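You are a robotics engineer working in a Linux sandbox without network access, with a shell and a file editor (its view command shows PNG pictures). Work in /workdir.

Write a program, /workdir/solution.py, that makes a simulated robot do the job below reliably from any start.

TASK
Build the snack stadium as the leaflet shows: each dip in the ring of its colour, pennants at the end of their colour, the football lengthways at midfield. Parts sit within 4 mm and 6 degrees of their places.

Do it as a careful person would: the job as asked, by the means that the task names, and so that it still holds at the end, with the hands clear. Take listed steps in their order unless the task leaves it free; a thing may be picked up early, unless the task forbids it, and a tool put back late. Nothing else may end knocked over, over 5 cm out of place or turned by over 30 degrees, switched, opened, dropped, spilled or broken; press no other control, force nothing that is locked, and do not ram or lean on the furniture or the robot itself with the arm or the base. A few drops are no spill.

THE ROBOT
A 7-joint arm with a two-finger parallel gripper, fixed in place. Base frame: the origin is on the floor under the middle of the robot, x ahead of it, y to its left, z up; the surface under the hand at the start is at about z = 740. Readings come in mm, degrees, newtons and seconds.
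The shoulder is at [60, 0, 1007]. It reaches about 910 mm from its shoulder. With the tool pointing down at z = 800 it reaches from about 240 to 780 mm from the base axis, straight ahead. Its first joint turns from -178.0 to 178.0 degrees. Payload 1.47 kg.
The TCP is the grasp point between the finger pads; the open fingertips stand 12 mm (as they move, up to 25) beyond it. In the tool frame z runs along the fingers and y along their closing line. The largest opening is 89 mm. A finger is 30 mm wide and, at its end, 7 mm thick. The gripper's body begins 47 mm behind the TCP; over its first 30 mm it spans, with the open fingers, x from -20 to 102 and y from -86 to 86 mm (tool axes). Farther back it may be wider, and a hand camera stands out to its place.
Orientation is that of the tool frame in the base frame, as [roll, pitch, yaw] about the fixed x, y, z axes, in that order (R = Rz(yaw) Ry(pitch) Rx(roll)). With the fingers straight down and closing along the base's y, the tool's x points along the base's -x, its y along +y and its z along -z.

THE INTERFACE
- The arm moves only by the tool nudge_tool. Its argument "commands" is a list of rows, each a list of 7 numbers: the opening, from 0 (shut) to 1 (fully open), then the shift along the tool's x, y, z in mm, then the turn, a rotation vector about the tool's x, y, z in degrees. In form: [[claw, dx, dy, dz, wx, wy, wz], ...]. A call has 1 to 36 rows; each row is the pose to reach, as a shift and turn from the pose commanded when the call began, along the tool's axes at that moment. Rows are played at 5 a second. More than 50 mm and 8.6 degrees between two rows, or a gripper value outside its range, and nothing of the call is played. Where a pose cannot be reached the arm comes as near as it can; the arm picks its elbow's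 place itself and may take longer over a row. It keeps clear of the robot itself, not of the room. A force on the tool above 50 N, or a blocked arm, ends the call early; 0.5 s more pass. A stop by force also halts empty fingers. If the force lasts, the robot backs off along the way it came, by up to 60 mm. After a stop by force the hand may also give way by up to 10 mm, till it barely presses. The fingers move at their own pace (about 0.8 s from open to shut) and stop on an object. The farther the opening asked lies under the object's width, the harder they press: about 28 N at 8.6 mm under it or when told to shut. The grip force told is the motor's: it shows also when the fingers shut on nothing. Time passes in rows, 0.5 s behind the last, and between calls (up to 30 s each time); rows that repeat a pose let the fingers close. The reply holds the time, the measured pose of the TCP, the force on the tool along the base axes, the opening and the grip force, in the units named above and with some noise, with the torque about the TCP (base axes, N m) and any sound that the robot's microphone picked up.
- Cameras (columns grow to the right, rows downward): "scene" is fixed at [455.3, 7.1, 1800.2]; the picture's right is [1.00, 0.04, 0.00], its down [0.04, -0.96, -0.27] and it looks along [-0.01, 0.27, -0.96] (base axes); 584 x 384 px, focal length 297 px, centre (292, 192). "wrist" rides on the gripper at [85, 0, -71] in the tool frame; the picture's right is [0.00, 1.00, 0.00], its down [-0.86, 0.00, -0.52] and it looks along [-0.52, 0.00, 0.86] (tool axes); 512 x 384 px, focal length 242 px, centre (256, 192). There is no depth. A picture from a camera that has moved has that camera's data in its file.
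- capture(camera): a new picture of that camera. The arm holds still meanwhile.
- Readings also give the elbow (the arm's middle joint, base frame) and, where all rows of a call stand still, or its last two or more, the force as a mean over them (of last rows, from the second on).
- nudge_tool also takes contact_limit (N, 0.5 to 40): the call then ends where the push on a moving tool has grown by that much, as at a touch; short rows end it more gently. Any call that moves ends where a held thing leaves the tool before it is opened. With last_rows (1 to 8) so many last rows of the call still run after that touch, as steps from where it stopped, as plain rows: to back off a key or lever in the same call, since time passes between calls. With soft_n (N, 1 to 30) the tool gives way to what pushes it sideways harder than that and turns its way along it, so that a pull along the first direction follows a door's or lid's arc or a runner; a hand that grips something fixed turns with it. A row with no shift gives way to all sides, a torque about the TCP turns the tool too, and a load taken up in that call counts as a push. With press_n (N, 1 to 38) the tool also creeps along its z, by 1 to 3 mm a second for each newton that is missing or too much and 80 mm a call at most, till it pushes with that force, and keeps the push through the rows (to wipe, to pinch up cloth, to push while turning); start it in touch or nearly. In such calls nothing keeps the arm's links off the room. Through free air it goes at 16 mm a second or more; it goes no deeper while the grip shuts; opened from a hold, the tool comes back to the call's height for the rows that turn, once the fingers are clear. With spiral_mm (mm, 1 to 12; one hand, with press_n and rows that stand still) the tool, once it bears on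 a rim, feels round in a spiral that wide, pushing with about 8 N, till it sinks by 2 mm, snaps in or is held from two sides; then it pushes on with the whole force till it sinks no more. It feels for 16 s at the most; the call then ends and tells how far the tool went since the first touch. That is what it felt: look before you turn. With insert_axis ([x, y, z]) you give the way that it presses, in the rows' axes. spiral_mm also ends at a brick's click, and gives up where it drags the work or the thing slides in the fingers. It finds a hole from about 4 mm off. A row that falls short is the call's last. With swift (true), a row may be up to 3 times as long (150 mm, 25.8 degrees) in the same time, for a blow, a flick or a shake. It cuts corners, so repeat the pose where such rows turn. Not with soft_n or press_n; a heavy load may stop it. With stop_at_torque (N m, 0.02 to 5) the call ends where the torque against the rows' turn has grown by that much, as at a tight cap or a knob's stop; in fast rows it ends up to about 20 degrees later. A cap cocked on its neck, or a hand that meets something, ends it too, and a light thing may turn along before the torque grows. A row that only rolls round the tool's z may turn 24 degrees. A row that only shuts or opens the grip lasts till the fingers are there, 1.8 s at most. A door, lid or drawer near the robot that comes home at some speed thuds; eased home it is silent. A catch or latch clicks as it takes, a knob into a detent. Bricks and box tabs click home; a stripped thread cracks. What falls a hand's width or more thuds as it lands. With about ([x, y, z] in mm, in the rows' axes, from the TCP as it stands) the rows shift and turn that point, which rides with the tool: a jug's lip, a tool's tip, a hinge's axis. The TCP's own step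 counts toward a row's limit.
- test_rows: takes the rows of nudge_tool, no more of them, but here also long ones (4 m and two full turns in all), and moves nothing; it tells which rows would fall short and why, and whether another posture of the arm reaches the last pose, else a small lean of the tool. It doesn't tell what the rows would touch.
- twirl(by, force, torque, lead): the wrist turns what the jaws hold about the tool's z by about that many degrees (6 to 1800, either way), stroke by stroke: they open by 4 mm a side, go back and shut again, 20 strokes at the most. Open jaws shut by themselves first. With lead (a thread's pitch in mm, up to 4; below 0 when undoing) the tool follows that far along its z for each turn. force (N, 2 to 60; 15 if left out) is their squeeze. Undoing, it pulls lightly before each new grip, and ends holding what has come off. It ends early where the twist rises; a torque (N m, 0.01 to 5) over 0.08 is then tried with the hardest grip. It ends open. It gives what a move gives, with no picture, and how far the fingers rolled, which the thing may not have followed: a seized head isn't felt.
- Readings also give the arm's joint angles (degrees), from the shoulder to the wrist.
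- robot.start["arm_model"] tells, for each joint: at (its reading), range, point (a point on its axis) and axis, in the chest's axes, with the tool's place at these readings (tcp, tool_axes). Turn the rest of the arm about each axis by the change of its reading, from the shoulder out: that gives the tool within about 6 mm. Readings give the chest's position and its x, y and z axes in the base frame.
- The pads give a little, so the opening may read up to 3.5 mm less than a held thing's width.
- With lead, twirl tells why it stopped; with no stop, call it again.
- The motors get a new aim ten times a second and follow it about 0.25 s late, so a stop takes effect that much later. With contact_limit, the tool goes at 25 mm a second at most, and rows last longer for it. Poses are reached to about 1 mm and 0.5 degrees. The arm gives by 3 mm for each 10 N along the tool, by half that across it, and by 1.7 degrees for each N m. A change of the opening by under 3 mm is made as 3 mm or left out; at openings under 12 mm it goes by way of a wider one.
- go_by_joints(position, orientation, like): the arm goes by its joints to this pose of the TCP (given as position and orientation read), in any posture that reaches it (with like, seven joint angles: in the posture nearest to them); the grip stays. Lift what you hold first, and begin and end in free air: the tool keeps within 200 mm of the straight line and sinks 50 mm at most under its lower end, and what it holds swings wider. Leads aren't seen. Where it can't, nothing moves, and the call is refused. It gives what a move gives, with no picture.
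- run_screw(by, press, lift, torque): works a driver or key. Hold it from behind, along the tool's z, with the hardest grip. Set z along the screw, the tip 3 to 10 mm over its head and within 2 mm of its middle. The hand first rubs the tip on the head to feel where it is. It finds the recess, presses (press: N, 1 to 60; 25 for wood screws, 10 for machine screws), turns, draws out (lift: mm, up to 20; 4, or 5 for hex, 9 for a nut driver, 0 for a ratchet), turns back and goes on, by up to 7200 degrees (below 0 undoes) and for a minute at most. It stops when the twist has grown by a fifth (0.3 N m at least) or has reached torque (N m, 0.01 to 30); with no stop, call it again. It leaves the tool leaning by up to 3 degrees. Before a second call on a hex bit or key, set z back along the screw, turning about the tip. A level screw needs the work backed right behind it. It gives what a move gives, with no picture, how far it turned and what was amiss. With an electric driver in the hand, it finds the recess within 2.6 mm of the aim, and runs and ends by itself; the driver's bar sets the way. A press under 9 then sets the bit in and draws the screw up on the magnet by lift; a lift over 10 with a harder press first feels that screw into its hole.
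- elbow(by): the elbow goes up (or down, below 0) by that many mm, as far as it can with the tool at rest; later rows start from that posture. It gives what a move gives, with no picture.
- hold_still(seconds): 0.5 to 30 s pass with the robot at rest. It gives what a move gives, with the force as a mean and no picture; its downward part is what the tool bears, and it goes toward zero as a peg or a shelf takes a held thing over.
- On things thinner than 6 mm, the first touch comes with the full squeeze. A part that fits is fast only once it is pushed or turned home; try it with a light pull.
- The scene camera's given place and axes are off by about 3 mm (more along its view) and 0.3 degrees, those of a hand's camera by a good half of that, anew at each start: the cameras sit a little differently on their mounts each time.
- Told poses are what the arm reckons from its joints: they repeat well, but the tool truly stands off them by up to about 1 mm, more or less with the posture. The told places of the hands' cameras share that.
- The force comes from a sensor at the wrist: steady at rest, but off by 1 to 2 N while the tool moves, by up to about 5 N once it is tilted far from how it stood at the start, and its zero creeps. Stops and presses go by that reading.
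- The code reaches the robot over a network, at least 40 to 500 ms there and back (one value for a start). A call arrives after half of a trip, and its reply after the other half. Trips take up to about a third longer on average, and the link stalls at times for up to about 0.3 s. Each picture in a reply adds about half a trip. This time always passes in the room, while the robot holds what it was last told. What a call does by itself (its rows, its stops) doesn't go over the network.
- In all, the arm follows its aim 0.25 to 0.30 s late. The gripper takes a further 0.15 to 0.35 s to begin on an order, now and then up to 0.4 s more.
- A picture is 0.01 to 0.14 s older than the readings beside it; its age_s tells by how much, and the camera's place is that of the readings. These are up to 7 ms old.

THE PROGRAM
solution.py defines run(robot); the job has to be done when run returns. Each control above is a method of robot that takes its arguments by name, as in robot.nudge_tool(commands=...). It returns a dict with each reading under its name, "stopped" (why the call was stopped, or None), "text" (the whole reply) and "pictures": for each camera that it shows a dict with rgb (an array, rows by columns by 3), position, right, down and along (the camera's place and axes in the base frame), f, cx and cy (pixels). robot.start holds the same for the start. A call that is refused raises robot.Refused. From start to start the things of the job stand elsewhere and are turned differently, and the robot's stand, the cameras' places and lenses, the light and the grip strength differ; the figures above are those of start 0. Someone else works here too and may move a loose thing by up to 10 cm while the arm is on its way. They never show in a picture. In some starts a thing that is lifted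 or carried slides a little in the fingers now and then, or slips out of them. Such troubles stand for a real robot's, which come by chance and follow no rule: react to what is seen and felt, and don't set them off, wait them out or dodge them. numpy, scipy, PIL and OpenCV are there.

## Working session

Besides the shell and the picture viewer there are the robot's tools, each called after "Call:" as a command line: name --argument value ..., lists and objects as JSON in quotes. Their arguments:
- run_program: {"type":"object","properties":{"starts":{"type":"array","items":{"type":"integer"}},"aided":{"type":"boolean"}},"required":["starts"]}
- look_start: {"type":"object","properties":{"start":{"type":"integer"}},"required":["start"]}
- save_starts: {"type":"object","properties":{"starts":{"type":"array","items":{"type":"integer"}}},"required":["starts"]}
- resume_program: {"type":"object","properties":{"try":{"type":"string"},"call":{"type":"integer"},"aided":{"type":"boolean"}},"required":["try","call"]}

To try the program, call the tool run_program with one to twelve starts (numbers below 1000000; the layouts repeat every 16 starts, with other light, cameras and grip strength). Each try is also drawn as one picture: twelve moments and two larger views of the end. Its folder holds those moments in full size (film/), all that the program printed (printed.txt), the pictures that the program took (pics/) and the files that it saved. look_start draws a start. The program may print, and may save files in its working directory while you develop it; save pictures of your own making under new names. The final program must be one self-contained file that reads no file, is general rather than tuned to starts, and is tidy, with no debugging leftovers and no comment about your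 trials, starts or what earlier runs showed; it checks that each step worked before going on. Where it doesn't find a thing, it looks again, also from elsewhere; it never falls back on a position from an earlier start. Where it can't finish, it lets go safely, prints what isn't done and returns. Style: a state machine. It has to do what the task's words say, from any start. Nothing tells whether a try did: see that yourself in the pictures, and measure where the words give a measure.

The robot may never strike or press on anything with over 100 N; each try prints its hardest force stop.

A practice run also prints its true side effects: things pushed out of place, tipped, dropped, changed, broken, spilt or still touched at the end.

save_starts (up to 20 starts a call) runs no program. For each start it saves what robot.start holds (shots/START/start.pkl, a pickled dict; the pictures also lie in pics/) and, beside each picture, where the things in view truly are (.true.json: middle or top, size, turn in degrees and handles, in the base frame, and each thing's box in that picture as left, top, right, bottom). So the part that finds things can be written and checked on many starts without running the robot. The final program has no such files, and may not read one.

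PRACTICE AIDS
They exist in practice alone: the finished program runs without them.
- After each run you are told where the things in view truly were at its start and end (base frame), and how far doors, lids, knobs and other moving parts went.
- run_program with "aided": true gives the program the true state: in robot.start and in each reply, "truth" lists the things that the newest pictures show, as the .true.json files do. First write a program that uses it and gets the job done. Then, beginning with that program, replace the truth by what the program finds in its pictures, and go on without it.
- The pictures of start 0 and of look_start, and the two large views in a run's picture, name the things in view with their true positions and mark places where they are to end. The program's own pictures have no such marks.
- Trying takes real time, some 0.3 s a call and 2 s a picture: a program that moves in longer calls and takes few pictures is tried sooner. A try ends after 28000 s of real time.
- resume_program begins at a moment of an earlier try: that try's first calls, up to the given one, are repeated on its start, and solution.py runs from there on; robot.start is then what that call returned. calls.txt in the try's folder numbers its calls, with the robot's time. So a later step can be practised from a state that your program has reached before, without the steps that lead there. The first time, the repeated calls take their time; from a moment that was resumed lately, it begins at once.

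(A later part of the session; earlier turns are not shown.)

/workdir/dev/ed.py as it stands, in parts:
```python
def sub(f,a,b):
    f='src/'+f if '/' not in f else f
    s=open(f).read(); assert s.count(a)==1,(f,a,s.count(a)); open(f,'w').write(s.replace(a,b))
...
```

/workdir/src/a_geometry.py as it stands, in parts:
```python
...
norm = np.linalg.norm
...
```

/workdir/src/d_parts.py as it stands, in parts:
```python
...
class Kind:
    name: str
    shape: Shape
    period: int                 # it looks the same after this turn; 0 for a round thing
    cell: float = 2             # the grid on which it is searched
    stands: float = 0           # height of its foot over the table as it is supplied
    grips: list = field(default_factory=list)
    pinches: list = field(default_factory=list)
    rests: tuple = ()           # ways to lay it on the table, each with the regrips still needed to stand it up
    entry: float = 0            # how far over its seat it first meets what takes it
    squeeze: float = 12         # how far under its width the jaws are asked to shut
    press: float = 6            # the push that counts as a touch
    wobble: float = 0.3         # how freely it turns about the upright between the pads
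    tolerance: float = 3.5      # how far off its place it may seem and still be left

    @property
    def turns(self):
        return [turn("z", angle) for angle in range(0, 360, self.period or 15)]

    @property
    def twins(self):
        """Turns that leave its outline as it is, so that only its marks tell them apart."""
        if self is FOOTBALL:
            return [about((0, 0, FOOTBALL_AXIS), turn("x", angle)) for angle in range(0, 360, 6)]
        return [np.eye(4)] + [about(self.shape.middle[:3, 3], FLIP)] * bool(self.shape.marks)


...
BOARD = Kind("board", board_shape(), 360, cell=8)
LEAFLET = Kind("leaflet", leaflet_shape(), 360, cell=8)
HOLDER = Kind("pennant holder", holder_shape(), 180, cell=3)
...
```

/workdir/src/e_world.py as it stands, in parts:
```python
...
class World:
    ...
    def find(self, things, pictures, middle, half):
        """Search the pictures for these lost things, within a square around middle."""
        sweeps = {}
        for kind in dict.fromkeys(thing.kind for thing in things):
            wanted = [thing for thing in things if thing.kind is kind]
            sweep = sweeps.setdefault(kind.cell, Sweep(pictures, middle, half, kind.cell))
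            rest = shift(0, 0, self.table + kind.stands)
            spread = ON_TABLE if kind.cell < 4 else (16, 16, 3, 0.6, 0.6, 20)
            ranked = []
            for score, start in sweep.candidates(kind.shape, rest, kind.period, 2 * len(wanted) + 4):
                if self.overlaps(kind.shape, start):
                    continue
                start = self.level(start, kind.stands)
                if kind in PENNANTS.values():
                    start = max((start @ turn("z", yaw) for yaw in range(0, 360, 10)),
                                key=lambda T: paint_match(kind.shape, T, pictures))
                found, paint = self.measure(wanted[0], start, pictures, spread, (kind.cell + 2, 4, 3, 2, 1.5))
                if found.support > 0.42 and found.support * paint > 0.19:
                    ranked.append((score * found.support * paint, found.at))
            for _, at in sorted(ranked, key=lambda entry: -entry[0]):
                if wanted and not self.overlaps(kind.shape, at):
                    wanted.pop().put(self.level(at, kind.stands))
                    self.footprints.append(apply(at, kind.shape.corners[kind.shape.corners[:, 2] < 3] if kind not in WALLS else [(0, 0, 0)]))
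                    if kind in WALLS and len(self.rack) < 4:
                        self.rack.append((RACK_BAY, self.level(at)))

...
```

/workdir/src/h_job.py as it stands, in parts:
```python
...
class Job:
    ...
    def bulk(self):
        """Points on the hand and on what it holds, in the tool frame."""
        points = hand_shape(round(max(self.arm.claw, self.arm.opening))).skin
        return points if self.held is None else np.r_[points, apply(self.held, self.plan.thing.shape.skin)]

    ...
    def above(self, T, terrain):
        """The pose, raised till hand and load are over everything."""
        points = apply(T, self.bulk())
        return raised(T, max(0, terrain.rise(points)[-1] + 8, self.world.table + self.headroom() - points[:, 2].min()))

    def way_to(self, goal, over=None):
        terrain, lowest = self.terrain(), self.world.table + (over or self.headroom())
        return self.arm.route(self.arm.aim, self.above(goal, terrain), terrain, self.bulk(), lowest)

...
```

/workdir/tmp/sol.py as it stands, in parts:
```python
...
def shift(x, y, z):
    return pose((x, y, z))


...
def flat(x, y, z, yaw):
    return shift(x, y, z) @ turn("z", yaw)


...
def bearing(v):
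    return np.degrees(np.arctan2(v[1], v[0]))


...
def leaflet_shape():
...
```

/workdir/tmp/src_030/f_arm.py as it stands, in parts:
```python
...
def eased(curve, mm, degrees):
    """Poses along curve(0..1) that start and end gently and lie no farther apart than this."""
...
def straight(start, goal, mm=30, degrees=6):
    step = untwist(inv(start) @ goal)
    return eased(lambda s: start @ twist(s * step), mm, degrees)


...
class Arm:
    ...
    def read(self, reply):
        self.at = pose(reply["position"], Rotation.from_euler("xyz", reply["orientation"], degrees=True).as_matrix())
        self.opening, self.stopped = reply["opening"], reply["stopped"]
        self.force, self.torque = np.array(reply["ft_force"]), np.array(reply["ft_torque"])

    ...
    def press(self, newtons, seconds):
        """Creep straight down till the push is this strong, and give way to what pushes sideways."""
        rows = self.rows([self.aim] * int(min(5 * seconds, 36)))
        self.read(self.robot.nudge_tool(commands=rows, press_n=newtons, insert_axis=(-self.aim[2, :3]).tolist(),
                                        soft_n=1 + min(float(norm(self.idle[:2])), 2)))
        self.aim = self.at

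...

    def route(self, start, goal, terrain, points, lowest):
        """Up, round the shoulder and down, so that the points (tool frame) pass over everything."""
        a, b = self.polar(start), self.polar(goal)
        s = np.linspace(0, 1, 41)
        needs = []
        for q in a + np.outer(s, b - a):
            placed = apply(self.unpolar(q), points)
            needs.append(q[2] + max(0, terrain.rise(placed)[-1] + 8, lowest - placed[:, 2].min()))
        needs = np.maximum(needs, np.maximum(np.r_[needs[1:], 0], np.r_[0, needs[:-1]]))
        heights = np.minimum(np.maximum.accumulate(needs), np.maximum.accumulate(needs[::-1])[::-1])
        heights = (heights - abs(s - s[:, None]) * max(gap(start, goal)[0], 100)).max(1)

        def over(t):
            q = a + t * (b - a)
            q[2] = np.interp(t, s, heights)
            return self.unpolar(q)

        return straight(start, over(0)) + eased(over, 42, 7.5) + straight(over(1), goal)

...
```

View /workdir/tmp/o.png

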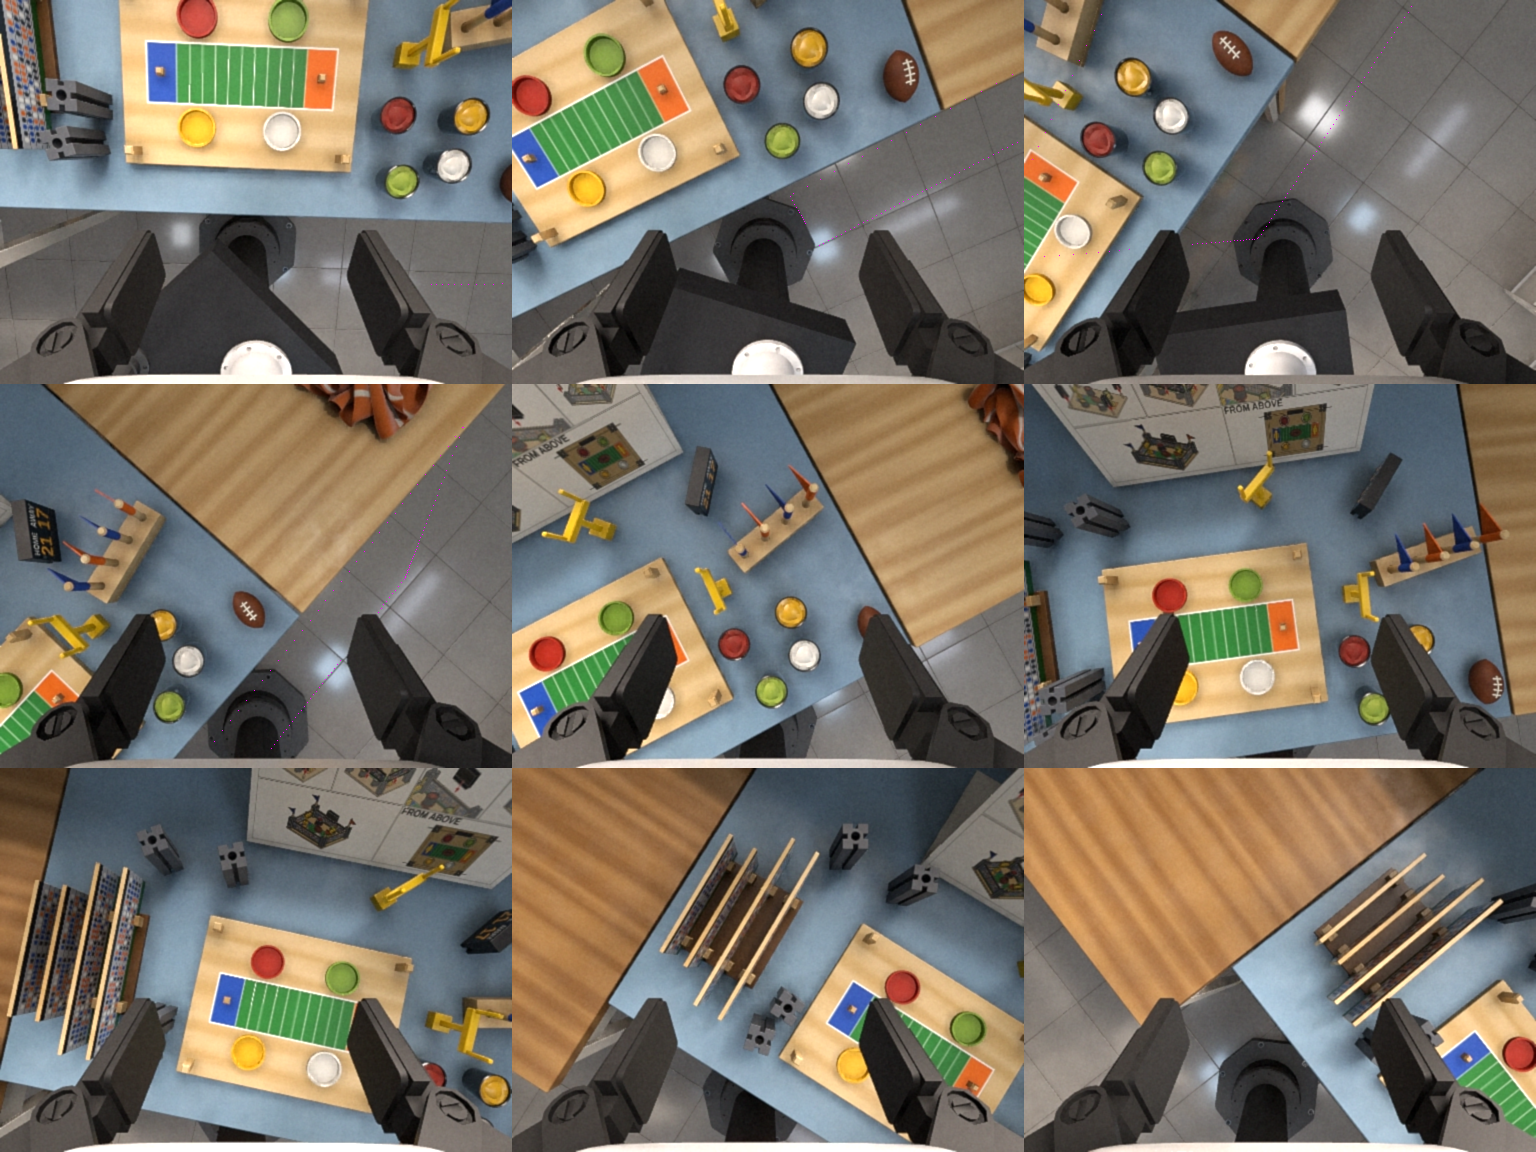

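```bash
cd /workdir && cp -r src tmp/src_031 && PYTHONPATH=dev python - <<'E'
from ed import *
sub('src/d_parts.py','LEAFLET = Kind("leaflet", leaflet_shape(), 360, cell=8)','LEAFLET = Kind("leaflet", leaflet_shape(), 100, cell=8, faint=0.7)          # it stands facing the robot, give or take 50 degrees')
sub('src/d_parts.py','''    stands: float = 0           # height''','''    faint: float = 1            # the share of the usual evidence that is enough to find it
    stands: float = 0           # height''')
sub('src/e_world.py','rest = shift(0, 0, self.table + kind.stands)','rest = flat(0, 0, self.table + kind.stands, bearing(self.middle) - 90 - kind.period / 2)')
sub('src/e_world.py','if found.support > 0.42 and found.support * paint > 0.19:','if found.support > 0.42 * kind.faint and found.support * paint > 0.19 * kind.faint:')
E
cat dev/ed.py; cat tmp/r2.py; cat tmp/hc.py; cat tmp/loc.py
```

```text
def sub(f,a,b):
    f='src/'+f if '/' not in f else f
    s=open(f).read(); assert s.count(a)==1,(f,a,s.count(a)); open(f,'w').write(s.replace(a,b))
def cut(f,a,b,new):
    f='src/'+f if '/' not in f else f
    s=open(f).read(); assert s.count(a)==1,(f,a,s.count(a)); i=s.index(a); k=s.index(b,i+1) if b else len(s); open(f,'w').write(s[:i]+new+s[k:])
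import sys; sys.path.insert(0,'dev')
from hc import *
from collections import Counter
res=pickle.load(open('tmp/hres.pkl','rb')); sel=sys.argv[1:]
for name,W,t,E,tr in cases():
    if name not in sel: continue
    run=[r for r in('027_start8','028_start8','029_start10') if r[:3]==name[:3]][0]
    j=job(run,min(snaps(run))); W.footprints=j.world.footprints; W.middle=j.world.middle; j.world=W; t.put(res[name][1]); arm=j.arm
    ter=W.terrain(t); c=Counter(); print(name,t.centre,'lowest',apply(t.at,t.shape.corners)[:,2].min()-W.table)
    G=list(makeshift_grips(ter,t)) if t.kind is not FOOTBALL else [(w,g) for g in t.kind.grips for w in t.kind.turns]
    for turned,g in G:
        tool=t.at@turned@g.tool; s=min(arm.slack(tool),arm.slack(raised(tool,130)))
        c[round(g.width),'slack' if s<8 else 'crowd' if crowding(ter,tool,g,g.width+9)==np.inf else 'stance' if not stances(arm,ter,t.at,[turned],g) else 'graze' if grazes(t.shape,inv(g.tool),g.width+4,.5) else 'ok']+=1
    print(len(G),c)
    if t.kind is FOOTBALL:
        s=[s for s in j.slots if s.kind is t.kind][0]; print([len(stances(arm,ter,W.board.at@s.seat,t.kind.turns,g)) for g in t.kind.grips],[(o.kind.name,o.centre.round()) for o in W.things if o.at is not None and norm(o.centre-W.board.centre)<150])
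        g=t.kind.grips[0]; P=apply(t.at@g.tool,hand_shape(60).skin); i,k=ter.cells(P).T; r=ter.maps[0][i,k]-P[:,2]; print(P[r.argmax()],r.max(),W.table,t.at)
import sys; sys.path.insert(0,'dev')
from lib import *
def cases(runs=('027_start8','028_start8','029_start10')):
    for run in runs:
        L=log(run)
        for d in sorted({e['drop'] for e in L if 'drop' in e}):
            E=[e for e in L if e.get('drop')==d]; e=E[0]
            W=World(leaflet_steps(),np.array([400,350,e['table']])); W.ground=list(snaps(run).values())[0]['ground']; W.rack=[(RACK_BAY,T) for T in e['rack']]
            for t,(n,T,_) in zip(W.things,e['things']):
                if T is not None: t.put(T)
            t=W.things[e['cur']]; t.last_seen=e['last']
            tr={(q['name'],round(q['centre'][0]/5),round(q['centre'][1]/5)):q for x in E for q in x['truth'] or []}
            known=[(o.at@o.shape.middle)[:3,3] for o in W.things if o.at is not None]
            tr=[q for q in tr.values() if t.kind.name.split()[-1] in q['name'] and min(norm(q['centre'][:2]-k[:2]) for k in known)>8]
            yield '%s.%d'%(run[:3],d),W,t,E,tr
if __name__=='__main__':
    for name,W,t,E,tr in cases(): print(name,t.kind.name,len(E),t.last_seen[:3,3].round(),[(q['name'],np.round(q['centre']),q.get('tilt'),q['yaw']) for q in tr])
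import sys; sys.path.insert(0,'dev')
from lib import *
# offline: locate from a run's survey + calibration pictures
for run in sys.argv[1:]:
    L=log(run); sn=list(pickle.load(open(f'runs/{run}/snaps.pkl','rb')).values())[-1]
    i=max(k for k,e in enumerate(L) if e['state']=='calibrate'); P=[lpic(e,sn['mount']) for e in L[:i+1]]
    W=World(leaflet_steps(),sn['middle']); W.ground=sn['ground']; t0=time.time()
    W.find(W.lost(),P,W.middle,600); print(run,'cpu %.0f'%(time.time()-t0),'lost',[t.kind.name for t in W.lost()])
    truth={}
    for e in L[:i+1]:
        for t in e['truth'] or []: truth[(t['name'],round(t['centre'][0]/8),round(t['centre'][1]/8))]=t
    for t in W.things:
        if t.at is not None:
            c=min(truth.values(),key=lambda q:norm(q['centre'][:2]-t.at[:2,3])); f,p=W.measure(t,t.at,P)
            print('  %-16s'%t.kind.name,untwist(t.at)[[0,1,5]].round(),'s%.2f p%.2f'%(f.support,p),*((c['name'],(t.at[:2,3]-c['centre'][:2]).round(1),round(wrap((bearing(t.at[:3,0])-c['yaw'])*4)/4,1)) if norm(c['centre'][:2]-t.at[:2,3])<30 else ()))
import resource; print('peak MB',resource.getrusage(resource.RUSAGE_SELF).ru_maxrss//1000)
```

```bash
cd /workdir && ls runs | tail -30; cat tmp/sum.py; grep -n "INSERT" -A3 runs/026_start8/debug.txt | cut -c1-190 | head -90
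```

```text
015_start0
015_start1
015_start2
015_start3
016_start0
017_start0
018_start0
019_start0
020_start0
021_start4
021_start5
021_start6
021_start7
021_start8
021_start9
022_start0
023_start0
024_start10
024_start11
024_start5
024_start6
024_start7
024_start8
026_start10
026_start5
026_start6
026_start8
027_start8
028_start8
029_start10
import sys,re,glob; sys.path.insert(0,'dev')
from lib import *
# per run: events, true in-hand deviations
for run in sorted(glob.glob('runs/'+sys.argv[1]+'*'),key=lambda r:int(r.split('start')[1])):
    run=run[5:]; T=open(f'runs/{run}/debug.txt').read().split('\n'); print('==',run,T[-2][:60]); cur=''
    for l in T:
        if ' on the board cost' in l: cur=l.split('the ')[1].split(' on')[0]
        if re.search('!! |SLID|BAD|SEARCH|PUT_BACK|SURVEY call [1-9]|REORIENT',l) and 'Not done' not in l and 'is built' not in l or re.search(r'lost \[.+\]',l) and 'board' not in l and len(l)<150: print('  ',cur,'|',re.sub(' +',' ',l)[:130])
    ins=[l for l in T if 'INSERT call' in l]; print('   inserts',len(ins),'spirals',sum('sp4' in l for l in T),'final',max([tuple(map(float,re.findall(r'[\d.]+',l.split('[')[1]))) for l in T if '   final' in l] or [0]))
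    try: L=log(run)
    except Exception: continue
    for i,e in enumerate(L):
        if e['held'] is not None and e['truth']:
            n=e['things'][e['cur']][0]; p=lpic(e); W=p.tool@e['held']; m=(W@KINDS[n].shape.middle)[:3,3]
            c=[t for t in e['truth'] if n.split()[-1] in t['name'] and norm(t['centre']-m)<40]
            if c:
                t=min(c,key=lambda t:norm(t['centre']-m)); d=(t['centre']-m)@p.tool[:3,:3]; tl=np.degrees(np.arccos(W[2,2].clip(-1,1)))
                if norm(d)>3.5 or abs(t.get('tilt',0)-tl)>2.5: print('   true in hand: pic',i,'t',e['t'],n,d.round(1),'tilt',t.get('tilt'),'vs %.1f'%tl)
43: 136.7 INSERT call 50
44- 139.1    c51 6 co4 [ 0.74  0.09 -0.07  0.1  -0.04 -0.07] F[-0.04  0.09  0.  ] M[-0.01 -0.    0.  ] w48.8 g18 stopped in row 6: TOUCH
45- 140.4    c52 3  [ 0.74  0.09 -0.07  0.1  -0.04 -0.07] F[ 0.13 -0.27 -0.2 ] M[-0.    0.01  0.  ] w48.8 g18 
46- 140.4 RELEASE call 52
--
74: 173.9 INSERT call 71
75- 176.1    c72 5 co4 [ 0.38  0.17  0.29 -0.11 -0.21 -0.22] F[ 0.18 -0.51  0.2 ] M[ 0.01  0.03 -0.  ] w48.8 g18 stopped in row 5: TOUCH
76- 177.5    c73 3  [ 0.32  0.24  0.19 -0.11 -0.21 -0.12] F[ 0.24 -0.58  0.  ] M[ 0.02  0.01 -0.  ] w48.8 g18 
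77- 177.5 RELEASE call 73
--
105: 208.2 INSERT call 92
106- 210.4    c93 5 co4 [ 0.23 -0.42  0.06  0.13  0.25 -0.2 ] F[-0.36 -0.05  0.4 ] M[-0.01  0.02 -0.  ] w49.2 g18 stopped in row 5: TOUCH
107- 211.7    c94 3  [ 0.23 -0.42  0.06  0.13  0.25 -0.2 ] F[-0.16 -0.27  0.  ] M[ 0.02  0.01 -0.01] w49.2 g18 
108- 211.7 RELEASE call 94
--
136: 242.1 INSERT call 113
137- 244.3    c114 6 co4 [ 0.6   0.07 -0.17 -0.19 -0.13 -0.  ] F[-0.85 -0.31  2.6 ] M[0.1  0.05 0.02] w49.6 g18 
138- 245.6    c115 3  [ 0.69  0.12 -0.17 -0.19 -0.13 -0.  ] F[-0.63 -0.31  2.8 ] M[0.1  0.03 0.01] w49.6 g18 
139- 245.6 RELEASE call 115
--
167: 275.2 INSERT call 134
168- 277.5    c135 6  [ 0.01 -0.09 18.41 -0.16 -0.04 -0.06] F[ 0.42 -0.03 -0.1 ] M[0.01 0.05 0.01] w11.6 g28 
169- 280.2    c136 10 pr6so1.4 [ 0.07 -0.81 -0.68 -0.46 -0.04 -0.06] F[-0.75 -6.76 11.19] M[-0.25  0.05  0.01] w11.6 g28 
170- 282.3    c137 7 pr8so1.4 [-0.27 -0.52 -0.89  0.44 -0.04 -0.06] F[-0.1  -0.35  5.8 ] M[-0.06  0.08 -0.01] w11.6 g28 
--
200: 315.3 INSERT call 157
201- 317.5    c158 6  [-0.32 -0.17 18.94 -0.1  -0.02  0.17] F[ 0.36  0.05 -0.1 ] M[-0.01  0.04  0.01] w11.6 g28 
202- 320.2    c159 10 pr6so1.4 [-0.01 -0.17 -1.06 -0.2  -0.02  0.07] F[ 1.97 -4.38  8.6 ] M[-0.12  0.06 -0.02] w11.6 g28 
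203- 322.3    c160 7 pr8so1.4 [-0.21 -0.13 -1.13  0.5  -0.02  0.07] F[-0.24  0.72  5.7 ] M[-0.    0.04  0.02] w11.6 g28 
--
233: 363.8 INSERT call 181
234- 365.9    c182 4 co3 [-0.   -0.43 -0.76 -0.12  0.15 -0.02] F[-0.24 -0.34  0.1 ] M[ 0.02 -0.04 -0.  ] w43.1 g13 stopped in row 4: TOUCH
235- 367.2    c183 3  [-0.   -0.43 -0.76 -0.12  0.15 -0.02] F[-0.23 -0.2   0.2 ] M[-0.   -0.01  0.  ] w43.1 g13 
236- 367.2 RELEASE call 183
--
264: 401.3 INSERT call 202
265- 403.5    c203 6  [ 0.22 -0.21 35.42  0.   -0.14 -0.21] F[ 0.07 -0.08 -0.4 ] M[-0.01  0.01 -0.  ] w35.9 g27 
266- 406.2    c204 10 pr6so1.1 [ 0.02 -0.09  8.92  0.   -0.14 -0.21] F[ 0.06 -0.22 -0.3 ] M[0.02 0.01 0.  ] w35.9 g28 
267- 409.0    c205 10 pr8so1.1 [ 0.42 -0.42  0.22  0.1  -0.24 -0.21] F[-0.98 -0.56  7.3 ] M[-0.15 -0.07 -0.  ] w35.9 g28 
--
297: 441.5 INSERT call 225
298- 443.7    c226 6  [-0.26 -0.18 36.31 -0.03  0.04 -0.2 ] F[ 0.19 -0.37 -0.5 ] M[0.04 0.03 0.01] w35.9 g28 
299- 446.4    c227 10 pr6so1.4 [ 0.12 -0.14 10.81 -0.03  0.04 -0.1 ] F[-0.23 -0.2  -0.2 ] M[ 0.03 -0.03  0.  ] w35.9 g28 
300- 449.3    c228 11 pr8so1.4 [ 0.49 -0.04  0.41 -0.33 -0.16 -0.1 ] F[-0.34 -0.68  7.3 ] M[ 0.16 -0.08  0.01] w35.9 g28 
--
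330: 481.5 INSERT call 248
331- 483.8    c249 6  [-0.13 -0.34 35.75  0.01 -0.21 -0.31] F[-0.16 -0.27 -0.6 ] M[ 0.04 -0.02  0.  ] w35.9 g28 
332- 486.5    c250 10 pr6so1.3 [ 0.52 -0.31 11.35  0.01 -0.21 -0.31] F[ 0.06 -0.22 -0.6 ] M[0.04 0.01 0.  ] w35.9 g28 
333- 489.4    c251 11 pr8so1.3 [ 0.61 -0.25 -0.05  0.01 -0.11 -0.21] F[-0.78 -0.02  7.8 ] M[ 0.12 -0.11 -0.  ] w35.9 g28 
--
363: 522.9 INSERT call 271
364- 525.2    c272 6  [ 0.14 -0.19 35.84 -0.12  0.01  0.07] F[ 0.21 -0.08 -0.4 ] M[ 0.01  0.03 -0.02] w35.9 g28 
365- 527.9    c273 10 pr6so1.2 [-0.09 -0.4  11.74 -0.12  0.01  0.17] F[ 0.07 -0.08 -0.5 ] M[ 0.03 -0.02 -0.01] w35.9 g28 
366- 530.8    c274 11 pr8so1.2 [ 0.48 -0.04  0.24  0.08  0.01  0.07] F[-1.11  0.36  8.9 ] M[-0.1  -0.02 -0.01] w35.9 g28 
--
400: 565.9 INSERT call 294
401- 568.0    c295 5  [-2.37 -0.55 90.44 -0.06  3.    0.  ] F[-0.13  0.15 -0.3 ] M[-0.02 -0.01 -0.02] w6.1 g27 
402- 574.3    c296 28 co7 [-1.61  0.23 75.54 -0.06  3.    0.  ] F[-0.28  0.02 -0.6 ] M[ 0.   -0.04 -0.02] w6.1 g27 
403- 581.2    c297 31 co7 [ 1.03  0.09 68.58 -0.15 -0.1  -0.04] F[-0.22 -0.06 -0.5 ] M[ 0.01 -0.03 -0.01] w6.1 g27 
--
439: 631.4 INSERT call 319
440- 633.4    c320 5  [-2.23  0.43 90.91 -0.    2.91  0.32] F[-0.08 -0.07 -0.5 ] M[ 0.02 -0.01 -0.01] w6.1 g27 
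441- 639.7    c321 28 co7 [-1.87  0.3  76.19  0.    2.81  0.12] F[-0.15 -0.13 -0.4 ] M[ 0.01 -0.01 -0.03] w6.1 g27 
442- 646.7    c322 31 co7 [ 1.25 -0.18 68.9   0.1   0.31 -0.24] F[-0.08 -0.07 -0.5 ] M[ 0.03 -0.   -0.  ] w6.1 g28 
--
478: 696.6 INSERT call 344
479- 698.8    c345 6  [-2.33  0.13 91.17 -0.1   4.13 -0.07] F[ 0.13 -0.15 -0.3 ] M[ 0.02  0.01 -0.01] w6.1 g27 
480- 705.1    c346 28 co7 [-2.19  0.26 76.07 -0.1   4.13 -0.07] F[-0.09 -0.21 -0.6 ] M[ 0.03 -0.01 -0.  ] w6.1 g27 
481- 712.0    c347 31 co7 [ 0.82  0.29 69.73 -0.    0.33  0.14] F[ 0.27 -0.16 -0.6 ] M[ 0.03  0.03 -0.  ] w6.1 g28 
--
517: 758.6 INSERT call 369
518- 760.9    c370 6  [-2.18 -0.24 91.05 -0.1   4.26  0.11] F[ 0.12 -0.29 -0.4 ] M[0.03 0.01 0.  ] w6.1 g27 
519- 767.2    c371 28 co7 [-2.18 -0.21 76.39 -0.09  4.06 -0.19] F[ 0.06 -0.22 -0.3 ] M[0.03 0.01 0.  ] w6.1 g27 
520- 774.1    c372 31 co7 [ 0.65 -0.1  69.18 -0.19 -0.14 -0.12] F[ 0.13 -0.15 -0.5 ] M[0.02 0.02 0.  ] w6.1 g27 
--
554: 828.0 INSERT call 395
555- 830.2    c396 6  [-0.11  0.21 20.21 -0.13  0.16 -0.07] F[-0.27  0.16 -0.4 ] M[-0.03 -0.04 -0.01] w22.0 g28 
556- 833.0    c397 10 pr6so1.3 [ 0.2  -0.99 -0.29 -0.23  0.26 -0.07] F[-0.74  0.55  5.  ] M[0.04 0.   0.02] w22.0 g28 
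557- 835.1    c398 7 pr8so1.3 [ 0.28 -0.88 -0.29 -0.33  0.26 -0.07] F[0.11 0.49 6.6 ] M[ 0.03 -0.02 -0.03] w22.0 g28 
--
589: 869.8 INSERT call 418
590- 872.1    c419 6  [ 0.16  0.07 28.52 -0.11 -0.01  0.17] F[-0.35  0.09  0.3 ] M[ 0.   -0.05  0.  ] w12.0 g28 
591- 874.8    c420 10 pr6so1.4 [-0.13 -0.2   4.82 -0.11 -0.01  0.27] F[-0.14  0.01  0.2 ] M[ 0.01 -0.02  0.  ] w12.0 g28 
592- 877.3    c421 9 pr8so1.4 [-0.16 -0.36 -2.08  0.19  0.09  0.17] F[-0.38  0.73  8.4 ] M[ 0.04 -0.07 -0.01] w12.0 g28 
--
624: 913.4 INSERT call 441
625- 915.7    c442 6  [-0.04 -0.43 28.88 -0.07 -0.11  0.15] F[ 0.33 -0.38  0.3 ] M[0.05 0.06 0.01] w12.0 g28 
626- 918.4    c443 10 pr6so1.5 [ 0.52 -0.46  5.18 -0.07 -0.11  0.15] F[ 0.13 -0.15  0.4 ] M[0.03 0.07 0.  ] w12.0 g28 
627- 920.9    c444 9 pr8so1.5 [ 0.24  0.48 -2.03 -0.07 -0.01  0.15] F[ 0.47 -0.39  7.1 ] M[ 0.02 -0.04 -0.  ] w12.0 g28 
--
```

```bash
cd /workdir && PYTHONPATH=dev python - <<'E'
from ed import *
sub('src/f_arm.py','''        self.read(self.robot.nudge_tool(commands=rows, press_n=newtons, insert_axis=(-self.aim[2, :3]).tolist(),
                                        soft_n=1 + min(float(norm(self.idle[:2])), 2)))''','''        self.read(self.robot.nudge_tool(commands=rows, press_n=max(1.0, float(newtons + self.idle[2])), insert_axis=(-self.aim[2, :3]).tolist(),
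                                        soft_n=1 + min(float(norm(self.idle[:2])), 5)))''')
sub('src/f_arm.py','def route(self, start, goal, terrain, points, lowest):','def route(self, start, goal, terrain, points, lowest, pace=42):')
sub('src/f_arm.py','return straight(start, over(0)) + eased(over, 42, 7.5) + straight(over(1), goal)','return straight(start, over(0), 0.7 * pace) + eased(over, pace, 7.5) + straight(over(1), goal, 0.7 * pace)')
sub('src/h_job.py','return self.arm.route(self.arm.aim, self.above(goal, terrain), terrain, self.bulk(), lowest)','return self.arm.route(self.arm.aim, self.above(goal, terrain), terrain, self.bulk(), lowest, 42 if self.held is None else 25)')
E
echo "_STOP=lambda j,name: _ST['t']>2600" > tmp/stop2.py; python dev/build.py dev/harness.py tmp/stop2.py
```

```text
2122 lines
```

Call:
run_program --starts '[7,9,11,12,13,14]' --aided true

```text
start 7: the program ran to its end; ended at 1514 s after 672 calls; force stops 0; side effects: none; picture: runs/030_start7/film.png
truly, at the start (base frame, mm): stadium field middle [548.0, 92.0, 761.0], turned -170.0 degrees; corner tower middle [436.0, 324.0, 778.0], turned -58.0 degrees; corner tower middle [621.0, 300.0, 778.0], turned 41.0 degrees; corner tower middle [512.0, 290.0, 778.0], turned -115.0 degrees; corner tower middle [383.0, 419.0, 778.0], turned 138.0 degrees; long stadium wall middle [566.0, 375.0, 777.0], turned 2.0 degrees; long stadium wall middle [564.0, 415.0, 777.0], turned 2.0 degrees; short stadium wall middle [563.0, 455.0, 777.0], turned 2.0 degrees; short stadium wall middle [562.0, 495.0, 777.0], turned 2.0 degrees; salsa dip middle [487.0, -128.0, 758.0], turned -76.0 degrees; guacamole dip middle [394.0, -122.0, 758.0], turned 0.0 degrees;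 queso dip middle [493.0, -260.0, 758.0], turned -106.0 degrees; sour cream dip middle [414.0, -238.0, 758.0], turned -162.0 degrees; goal post middle [604.0, -107.0, 792.0], turned -98.0 degrees; goal post middle [690.0, -150.0, 792.0], turned -43.0 degrees; scoreboard middle [829.0, -185.0, 767.0], turned 179.0 degrees
truly, at the end (base frame, mm): stadium field middle [544.0, 89.0, 761.0], turned -171.0 degrees; corner tower middle [378.0, 173.0, 789.0], turned -171.0 degrees; corner tower middle [710.0, 6.0, 789.0], turned 10.0 degrees; corner tower middle [674.0, 222.0, 789.0], turned -171.0 degrees; corner tower middle [414.0, -44.0, 789.0], turned 9.0 degrees; long stadium wall middle [526.0, 197.0, 781.0], turned 10.0 degrees; long stadium wall middle [563.0, -19.0, 781.0], turned 9.0 degrees; short stadium wall middle [396.0, 65.0, 781.0], turned 100.0 degrees; short stadium wall middle [692.0, 113.0, 781.0], turned 100.0 degrees; salsa dip middle [619.0, 27.0, 770.0], turned -54.0 degrees; guacamole dip middle [496.0, 7.0, 770.0], turned 7.0 degrees; queso dip middle [594.0, 173.0, 770.0], turned -27.0 degrees; sour cream dip middle [471.0, 153.0, 770.0], turned -109.0 degrees; goal post middle [433.0, 71.0, 804.0], turned 10.0 degrees; goal post middle [664.0, 59.0, 783.0], turned 9.0 degrees; scoreboard middle [563.0, -19.0, 823.0], turned -171.0 degrees
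The snack stadium is built.

start 9: the program ran to its end; ended at 2299 s after 981 calls; force stops 0; side effects: none; picture: runs/030_start9/film.png
truly, at the start (base frame, mm): stadium field middle [405.0, 21.0, 761.0], turned -90.0 degrees; corner tower middle [320.0, 259.0, 778.0], turned -164.0 degrees; corner tower middle [410.0, 261.0, 778.0], turned 5.0 degrees; corner tower middle [665.0, 293.0, 778.0], turned -77.0 degrees; corner tower middle [573.0, 236.0, 778.0], turned -124.0 degrees; long stadium wall middle [395.0, 335.0, 777.0], turned -10.0 degrees; long stadium wall middle [401.0, 375.0, 777.0], turned -10.0 degrees; short stadium wall middle [408.0, 414.0, 777.0], turned -10.0 degrees; short stadium wall middle [415.0, 453.0, 777.0], turned -10.0 degrees; salsa dip middle [376.0, -197.0, 758.0], turned -96.0 degrees; guacamole dip middle [303.0, -193.0, 758.0], turned -87.0 degrees; queso dip middle [383.0, -267.0, 758.0], turned -1.0 degrees; sour cream dip middle [277.0, -282.0, 758.0], turned -95.0 degrees; goal post middle [591.0, -41.0, 792.0], turned 113.0 degrees; goal post middle [619.0, -267.0, 792.0], turned 80.0 degrees; scoreboard middle [598.0, -137.0, 767.0], turned -91.0 degrees
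truly, at the end (base frame, mm): stadium field middle [405.0, 21.0, 761.0], turned -90.0 degrees; corner tower middle [294.0, 170.0, 789.0], turned 90.0 degrees; corner tower middle [296.0, -130.0, 789.0], turned 1.0 degrees; corner tower middle [516.0, -129.0, 789.0], turned -89.0 degrees; corner tower middle [514.0, 171.0, 789.0], turned 179.0 degrees; long stadium wall middle [514.0, 21.0, 781.0], turned 90.0 degrees; long stadium wall middle [294.0, 20.0, 781.0], turned 90.0 degrees; short stadium wall middle [403.0, 170.0, 781.0], turned 1.0 degrees; short stadium wall middle [330.0, -327.0, 743.0], turned -60.0 degrees; salsa dip middle [479.0, 83.0, 770.0], turned -24.0 degrees; guacamole dip middle [480.0, -41.0, 770.0], turned -11.0 degrees; queso dip middle [331.0, 83.0, 770.0], turned 87.0 degrees; sour cream dip middle [332.0, -42.0, 770.0], turned -50.0 degrees; goal post middle [404.0, 133.0, 804.0], turned 91.0 degrees; goal post middle [405.0, -92.0, 804.0], turned 91.0 degrees; scoreboard middle [598.0, -137.0, 767.0], turned -91.0 degrees
Interrupted in GRASP: stopped in row 5: the held thing left the tool; the commanded pose is now the measured one
Interrupted in CARRY: stopped in row 8: the held thing left the tool; the commanded pose is now the measured one
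Interrupted in SET_DOWN: stopped in row 4: the held thing left the tool; the commanded pose is now the measured one
Interrupted in SET_DOWN: stopped in row 7: the held thing left the tool; the commanded pose is now the measured one
Interrupted in GRASP: stopped in row 3: the held thing left the tool; the commanded pose is now the measured one
Not done: the short wall at (150, 0) on the board
Not done: the scoreboard at (0, 110) on the board
Not done: the blue pennant at (-150, 110) on the board
Not done: the orange pennant at (150, 110) on the board
Not done: the orange pennant at (150, -110) on the board
Not done: the blue pennant at (-150, -110) on the board

start 11: the program ran to its end; ended at 1233 s after 558 calls; force stops 0; side effects: none; picture: runs/030_start11/film.png
truly, at the start (base frame, mm): stadium field middle [404.0, 336.0, 761.0], turned -41.0 degrees; corner tower middle [125.0, 399.0, 778.0], turned -145.0 degrees; corner tower middle [251.0, 508.0, 778.0], turned 88.0 degrees; corner tower middle [488.0, 549.0, 778.0], turned 73.0 degrees; corner tower middle [590.0, 444.0, 778.0], turned 164.0 degrees; long stadium wall middle [173.0, 523.0, 777.0], turned 45.0 degrees; long stadium wall middle [145.0, 551.0, 777.0], turned 45.0 degrees; short stadium wall middle [117.0, 580.0, 777.0], turned 45.0 degrees; short stadium wall middle [89.0, 608.0, 777.0], turned 45.0 degrees; salsa dip middle [541.0, 162.0, 758.0], turned -40.0 degrees; guacamole dip middle [475.0, 77.0, 758.0], turned 141.0 degrees; queso dip middle [612.0, 70.0, 758.0], turned -32.0 degrees; sour cream dip middle [533.0, 16.0, 758.0], turned 63.0 degrees; goal post middle [657.0, 368.0, 792.0], turned 12.0 degrees; goal post middle [647.0, 249.0, 792.0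], turned 39.0 degrees; scoreboard middle [751.0, 306.0, 767.0], turned -69.0 degrees
truly, at the end (base frame, mm): stadium field middle [404.0, 336.0, 761.0], turned -41.0 degrees; corner tower middle [219.0, 352.0, 789.0], turned 139.0 degrees; corner tower middle [364.0, 518.0, 789.0], turned 48.0 degrees; corner tower middle [589.0, 319.0, 789.0], turned 49.0 degrees; corner tower middle [443.0, 154.0, 789.0], turned 139.0 degrees; long stadium wall middle [331.0, 253.0, 781.0], turned -41.0 degrees; long stadium wall middle [475.0, 419.0, 781.0], turned -41.0 degrees; short stadium wall middle [516.0, 237.0, 781.0], turned 48.0 degrees; short stadium wall middle [291.0, 434.0, 781.0], turned 49.0 degrees; salsa dip middle [407.0, 433.0, 770.0], turned 47.0 degrees; guacamole dip middle [499.0, 351.0, 770.0], turned 157.0 degrees; queso dip middle [309.0, 322.0, 770.0], turned 126.0 degrees; sour cream dip middle [402.0, 239.0, 770.0], turned 90.0 degrees; goal post middle [488.0, 261.0, 804.0], turned -41.0 degrees; goal post middle [319.0, 410.0, 804.0], turned 138.0 degrees; scoreboard middle [477.0, 418.0, 823.0], turned 138.0 degrees
Interrupted in GRASP: stopped in row 5: the held thing left the tool; the commanded pose is now the measured one
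The snack stadium is built.

start 12: the program ran to its end; ended at 2087 s after 1039 calls; force stops 0; side effects: none; picture: runs/030_start12/film.png
truly, at the start (base frame, mm): stadium field middle [383.0, 375.0, 761.0], turned -46.0 degrees; corner tower middle [155.0, 459.0, 778.0], turned 60.0 degrees; corner tower middle [430.0, 622.0, 778.0], turned 68.0 degrees; corner tower middle [202.0, 492.0, 778.0], turned -47.0 degrees; corner tower middle [349.0, 703.0, 778.0], turned -13.0 degrees; long stadium wall middle [200.0, 596.0, 777.0], turned 46.0 degrees; long stadium wall middle [171.0, 624.0, 777.0], turned 46.0 degrees; short stadium wall middle [142.0, 651.0, 777.0], turned 46.0 degrees; short stadium wall middle [113.0, 679.0, 777.0], turned 46.0 degrees; salsa dip middle [500.0, 187.0, 758.0], turned 143.0 degrees; guacamole dip middle [448.0, 111.0, 758.0], turned -43.0 degrees; queso dip middle [572.0, 118.0, 758.0], turned -45.0 degrees; sour cream dip middle [515.0, 79.0, 758.0], turned -51.0 degrees; goal post middle [573.0, 235.0, 792.0], turned -48.0 degrees; goal post middle [611.0, 452.0, 792.0], turned 88.0 degrees; scoreboard middle [727.0, 310.0, 767.0], turned -174.0 degrees
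truly, at the end (base frame, mm): stadium field middle [383.0, 376.0, 761.0], turned -46.0 degrees; corner tower middle [155.0, 459.0, 778.0], turned 60.0 degrees; corner tower middle [430.0, 622.0, 778.0], turned 68.0 degrees; corner tower middle [202.0, 492.0, 778.0], turned -47.0 degrees; corner tower middle [349.0, 703.0, 778.0], turned -13.0 degrees; long stadium wall middle [200.0, 596.0, 777.0], turned 46.0 degrees; long stadium wall middle [171.0, 624.0, 777.0], turned 46.0 degrees; short stadium wall middle [142.0, 651.0, 777.0], turned 46.0 degrees; short stadium wall middle [113.0, 679.0, 777.0], turned 46.0 degrees; salsa dip middle [394.0, 472.0, 770.0], turned -154.0 degrees; guacamole dip middle [480.0, 382.0, 770.0], turned -12.0 degrees; queso dip middle [288.0, 369.0, 770.0], turned 4.0 degrees; sour cream dip middle [374.0, 279.0, 770.0], turned -3.0 degrees; goal post middle [304.0, 457.0, 804.0], turned -46.0 degrees; goal post middle [611.0, 452.0, 792.0], turned 88.0 degrees; scoreboard middle [727.0, 310.0, 767.0], turned -174.0 degrees
Not done: the goal post at (-113, 0) on the board
Not done: the goal post at (113, 0) on the board
Not done: the football at (0, 0) on the board
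Not done: the tower at (-150, 110) on the board
Not done: the tower at (150, 110) on the board
Not done: the tower at (150, -110) on the board
Not done: the tower at (-150, -110) on the board
Not done: the long wall at (0, 110) on the board
Not done: the long wall at (0, -110) on the board
Not done: the short wall at (150, 0) on the board
Not done: the short wall at (-150, 0) on the board
Not done: the scoreboard at (0, 110) on the board
Not done: the blue pennant at (-150, 110) on the board
Not done: the orange pennant at (150, 110) on the board
Not done: the orange pennant at (150, -110) on the board
Not done: the blue pennant at (-150, -110) on the board

start 13: the program ran to its end; ended at 1345 s after 681 calls; force stops 0; side effects: none; picture: runs/030_start13/film.png
truly, at the start (base frame, mm): stadium field middle [349.0, 329.0, 761.0], turned -45.0 degrees; corner tower middle [80.0, 386.0, 778.0], turned -46.0 degrees; corner tower middle [156.0, 450.0, 778.0], turned -45.0 degrees; corner tower middle [463.0, 477.0, 778.0], turned -152.0 degrees; corner tower middle [241.0, 523.0, 778.0], turned 101.0 degrees; long stadium wall middle [156.0, 547.0, 777.0], turned 42.0 degrees; long stadium wall middle [130.0, 576.0, 777.0], turned 42.0 degrees; short stadium wall middle [103.0, 606.0, 777.0], turned 42.0 degrees; short stadium wall middle [76.0, 636.0, 777.0], turned 42.0 degrees; salsa dip middle [503.0, 157.0, 758.0], turned -37.0 degrees; guacamole dip middle [430.0, 104.0, 758.0], turned -36.0 degrees; queso dip middle [539.0, 62.0, 758.0], turned -29.0 degrees; sour cream dip middle [481.0, -45.0, 758.0], turned -116.0 degrees; goal post middle [614.0, 336.0, 792.0], turned 66.0 degrees; goal post middle [674.0, 265.0, 792.0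], turned -157.0 degrees; scoreboard middle [586.0, 107.0, 767.0], turned -46.0 degrees
truly, at the end (base frame, mm): stadium field middle [349.0, 329.0, 761.0], turned -45.0 degrees; corner tower middle [166.0, 359.0, 789.0], turned -46.0 degrees; corner tower middle [376.0, 145.0, 789.0], turned -45.0 degrees; corner tower middle [533.0, 300.0, 789.0], turned -135.0 degrees; corner tower middle [322.0, 513.0, 789.0], turned 45.0 degrees; long stadium wall middle [271.0, 252.0, 781.0], turned 135.0 degrees; long stadium wall middle [428.0, 406.0, 781.0], turned 135.0 degrees; short stadium wall middle [454.0, 222.0, 781.0], turned 45.0 degrees; short stadium wall middle [244.0, 435.0, 781.0], turned 45.0 degrees; salsa dip middle [359.0, 426.0, 770.0], turned 39.0 degrees; guacamole dip middle [446.0, 338.0, 770.0], turned 44.0 degrees; queso dip middle [254.0, 322.0, 770.0], turned -94.0 degrees; sour cream dip middle [341.0, 234.0, 770.0], turned -17.0 degrees; goal post middle [428.0, 249.0, 804.0], turned 135.0 degrees; goal post middle [270.0, 409.0, 804.0], turned 135.0 degrees; scoreboard middle [427.0, 407.0, 823.0], turned -46.0 degrees
Interrupted in CARRY: stopped in row 8: the held thing left the tool; the commanded pose is now the measured one
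Interrupted in CARRY: stopped in row 5: the held thing left the tool; the commanded pose is now the measured one
The snack stadium is built.

start 14: the program ran to its end; ended at 1224 s after 521 calls; force stops 0; side effects: none; picture: runs/030_start14/film.png
truly, at the start (base frame, mm): stadium field middle [312.0, 387.0, 761.0], turned -44.0 degrees; corner tower middle [69.0, 448.0, 778.0], turned -39.0 degrees; corner tower middle [263.0, 652.0, 778.0], turned -3.0 degrees; corner tower middle [143.0, 522.0, 778.0], turned 124.0 degrees; corner tower middle [387.0, 572.0, 778.0], turned -18.0 degrees; long stadium wall middle [99.0, 569.0, 777.0], turned 40.0 degrees; long stadium wall middle [74.0, 600.0, 777.0], turned 40.0 degrees; short stadium wall middle [48.0, 631.0, 777.0], turned 40.0 degrees; short stadium wall middle [23.0, 662.0, 777.0], turned 40.0 degrees; salsa dip middle [429.0, 188.0, 758.0], turned -102.0 degrees; guacamole dip middle [380.0, 116.0, 758.0], turned 75.0 degrees; queso dip middle [502.0, 113.0, 758.0], turned -35.0 degrees; sour cream dip middle [441.0, 58.0, 758.0], turned -32.0 degrees; goal post middle [800.0, 261.0, 792.0], turned -178.0 degrees; goal post middle [554.0, 248.0, 792.0], turned -129.0 degrees; scoreboard middle [605.0, 161.0, 767.0], turned -45.0 degrees
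truly, at the end (base frame, mm): stadium field middle [311.0, 382.0, 761.0], turned -43.0 degrees; corner tower middle [347.0, 200.0, 789.0], turned -43.0 degrees; corner tower middle [126.0, 403.0, 789.0], turned -43.0 degrees; corner tower middle [275.0, 564.0, 789.0], turned 47.0 degrees; corner tower middle [496.0, 362.0, 789.0], turned -43.0 degrees; long stadium wall middle [237.0, 301.0, 781.0], turned 137.0 degrees; long stadium wall middle [385.0, 463.0, 781.0], turned 138.0 degrees; short stadium wall middle [200.0, 483.0, 781.0], turned 48.0 degrees; short stadium wall middle [421.0, 280.0, 781.0], turned 47.0 degrees; salsa dip middle [316.0, 479.0, 770.0], turned -17.0 degrees; guacamole dip middle [407.0, 395.0, 770.0], turned 103.0 degrees; queso dip middle [216.0, 371.0, 770.0], turned 7.0 degrees; sour cream dip middle [307.0, 286.0, 770.0], turned 10.0 degrees; goal post middle [228.0, 459.0, 804.0], turned -43.0 degrees; goal post middle [394.0, 306.0, 804.0], turned -42.0 degrees; scoreboard middle [385.0, 463.0, 823.0], turned 138.0 degrees
The snack stadium is built.
```

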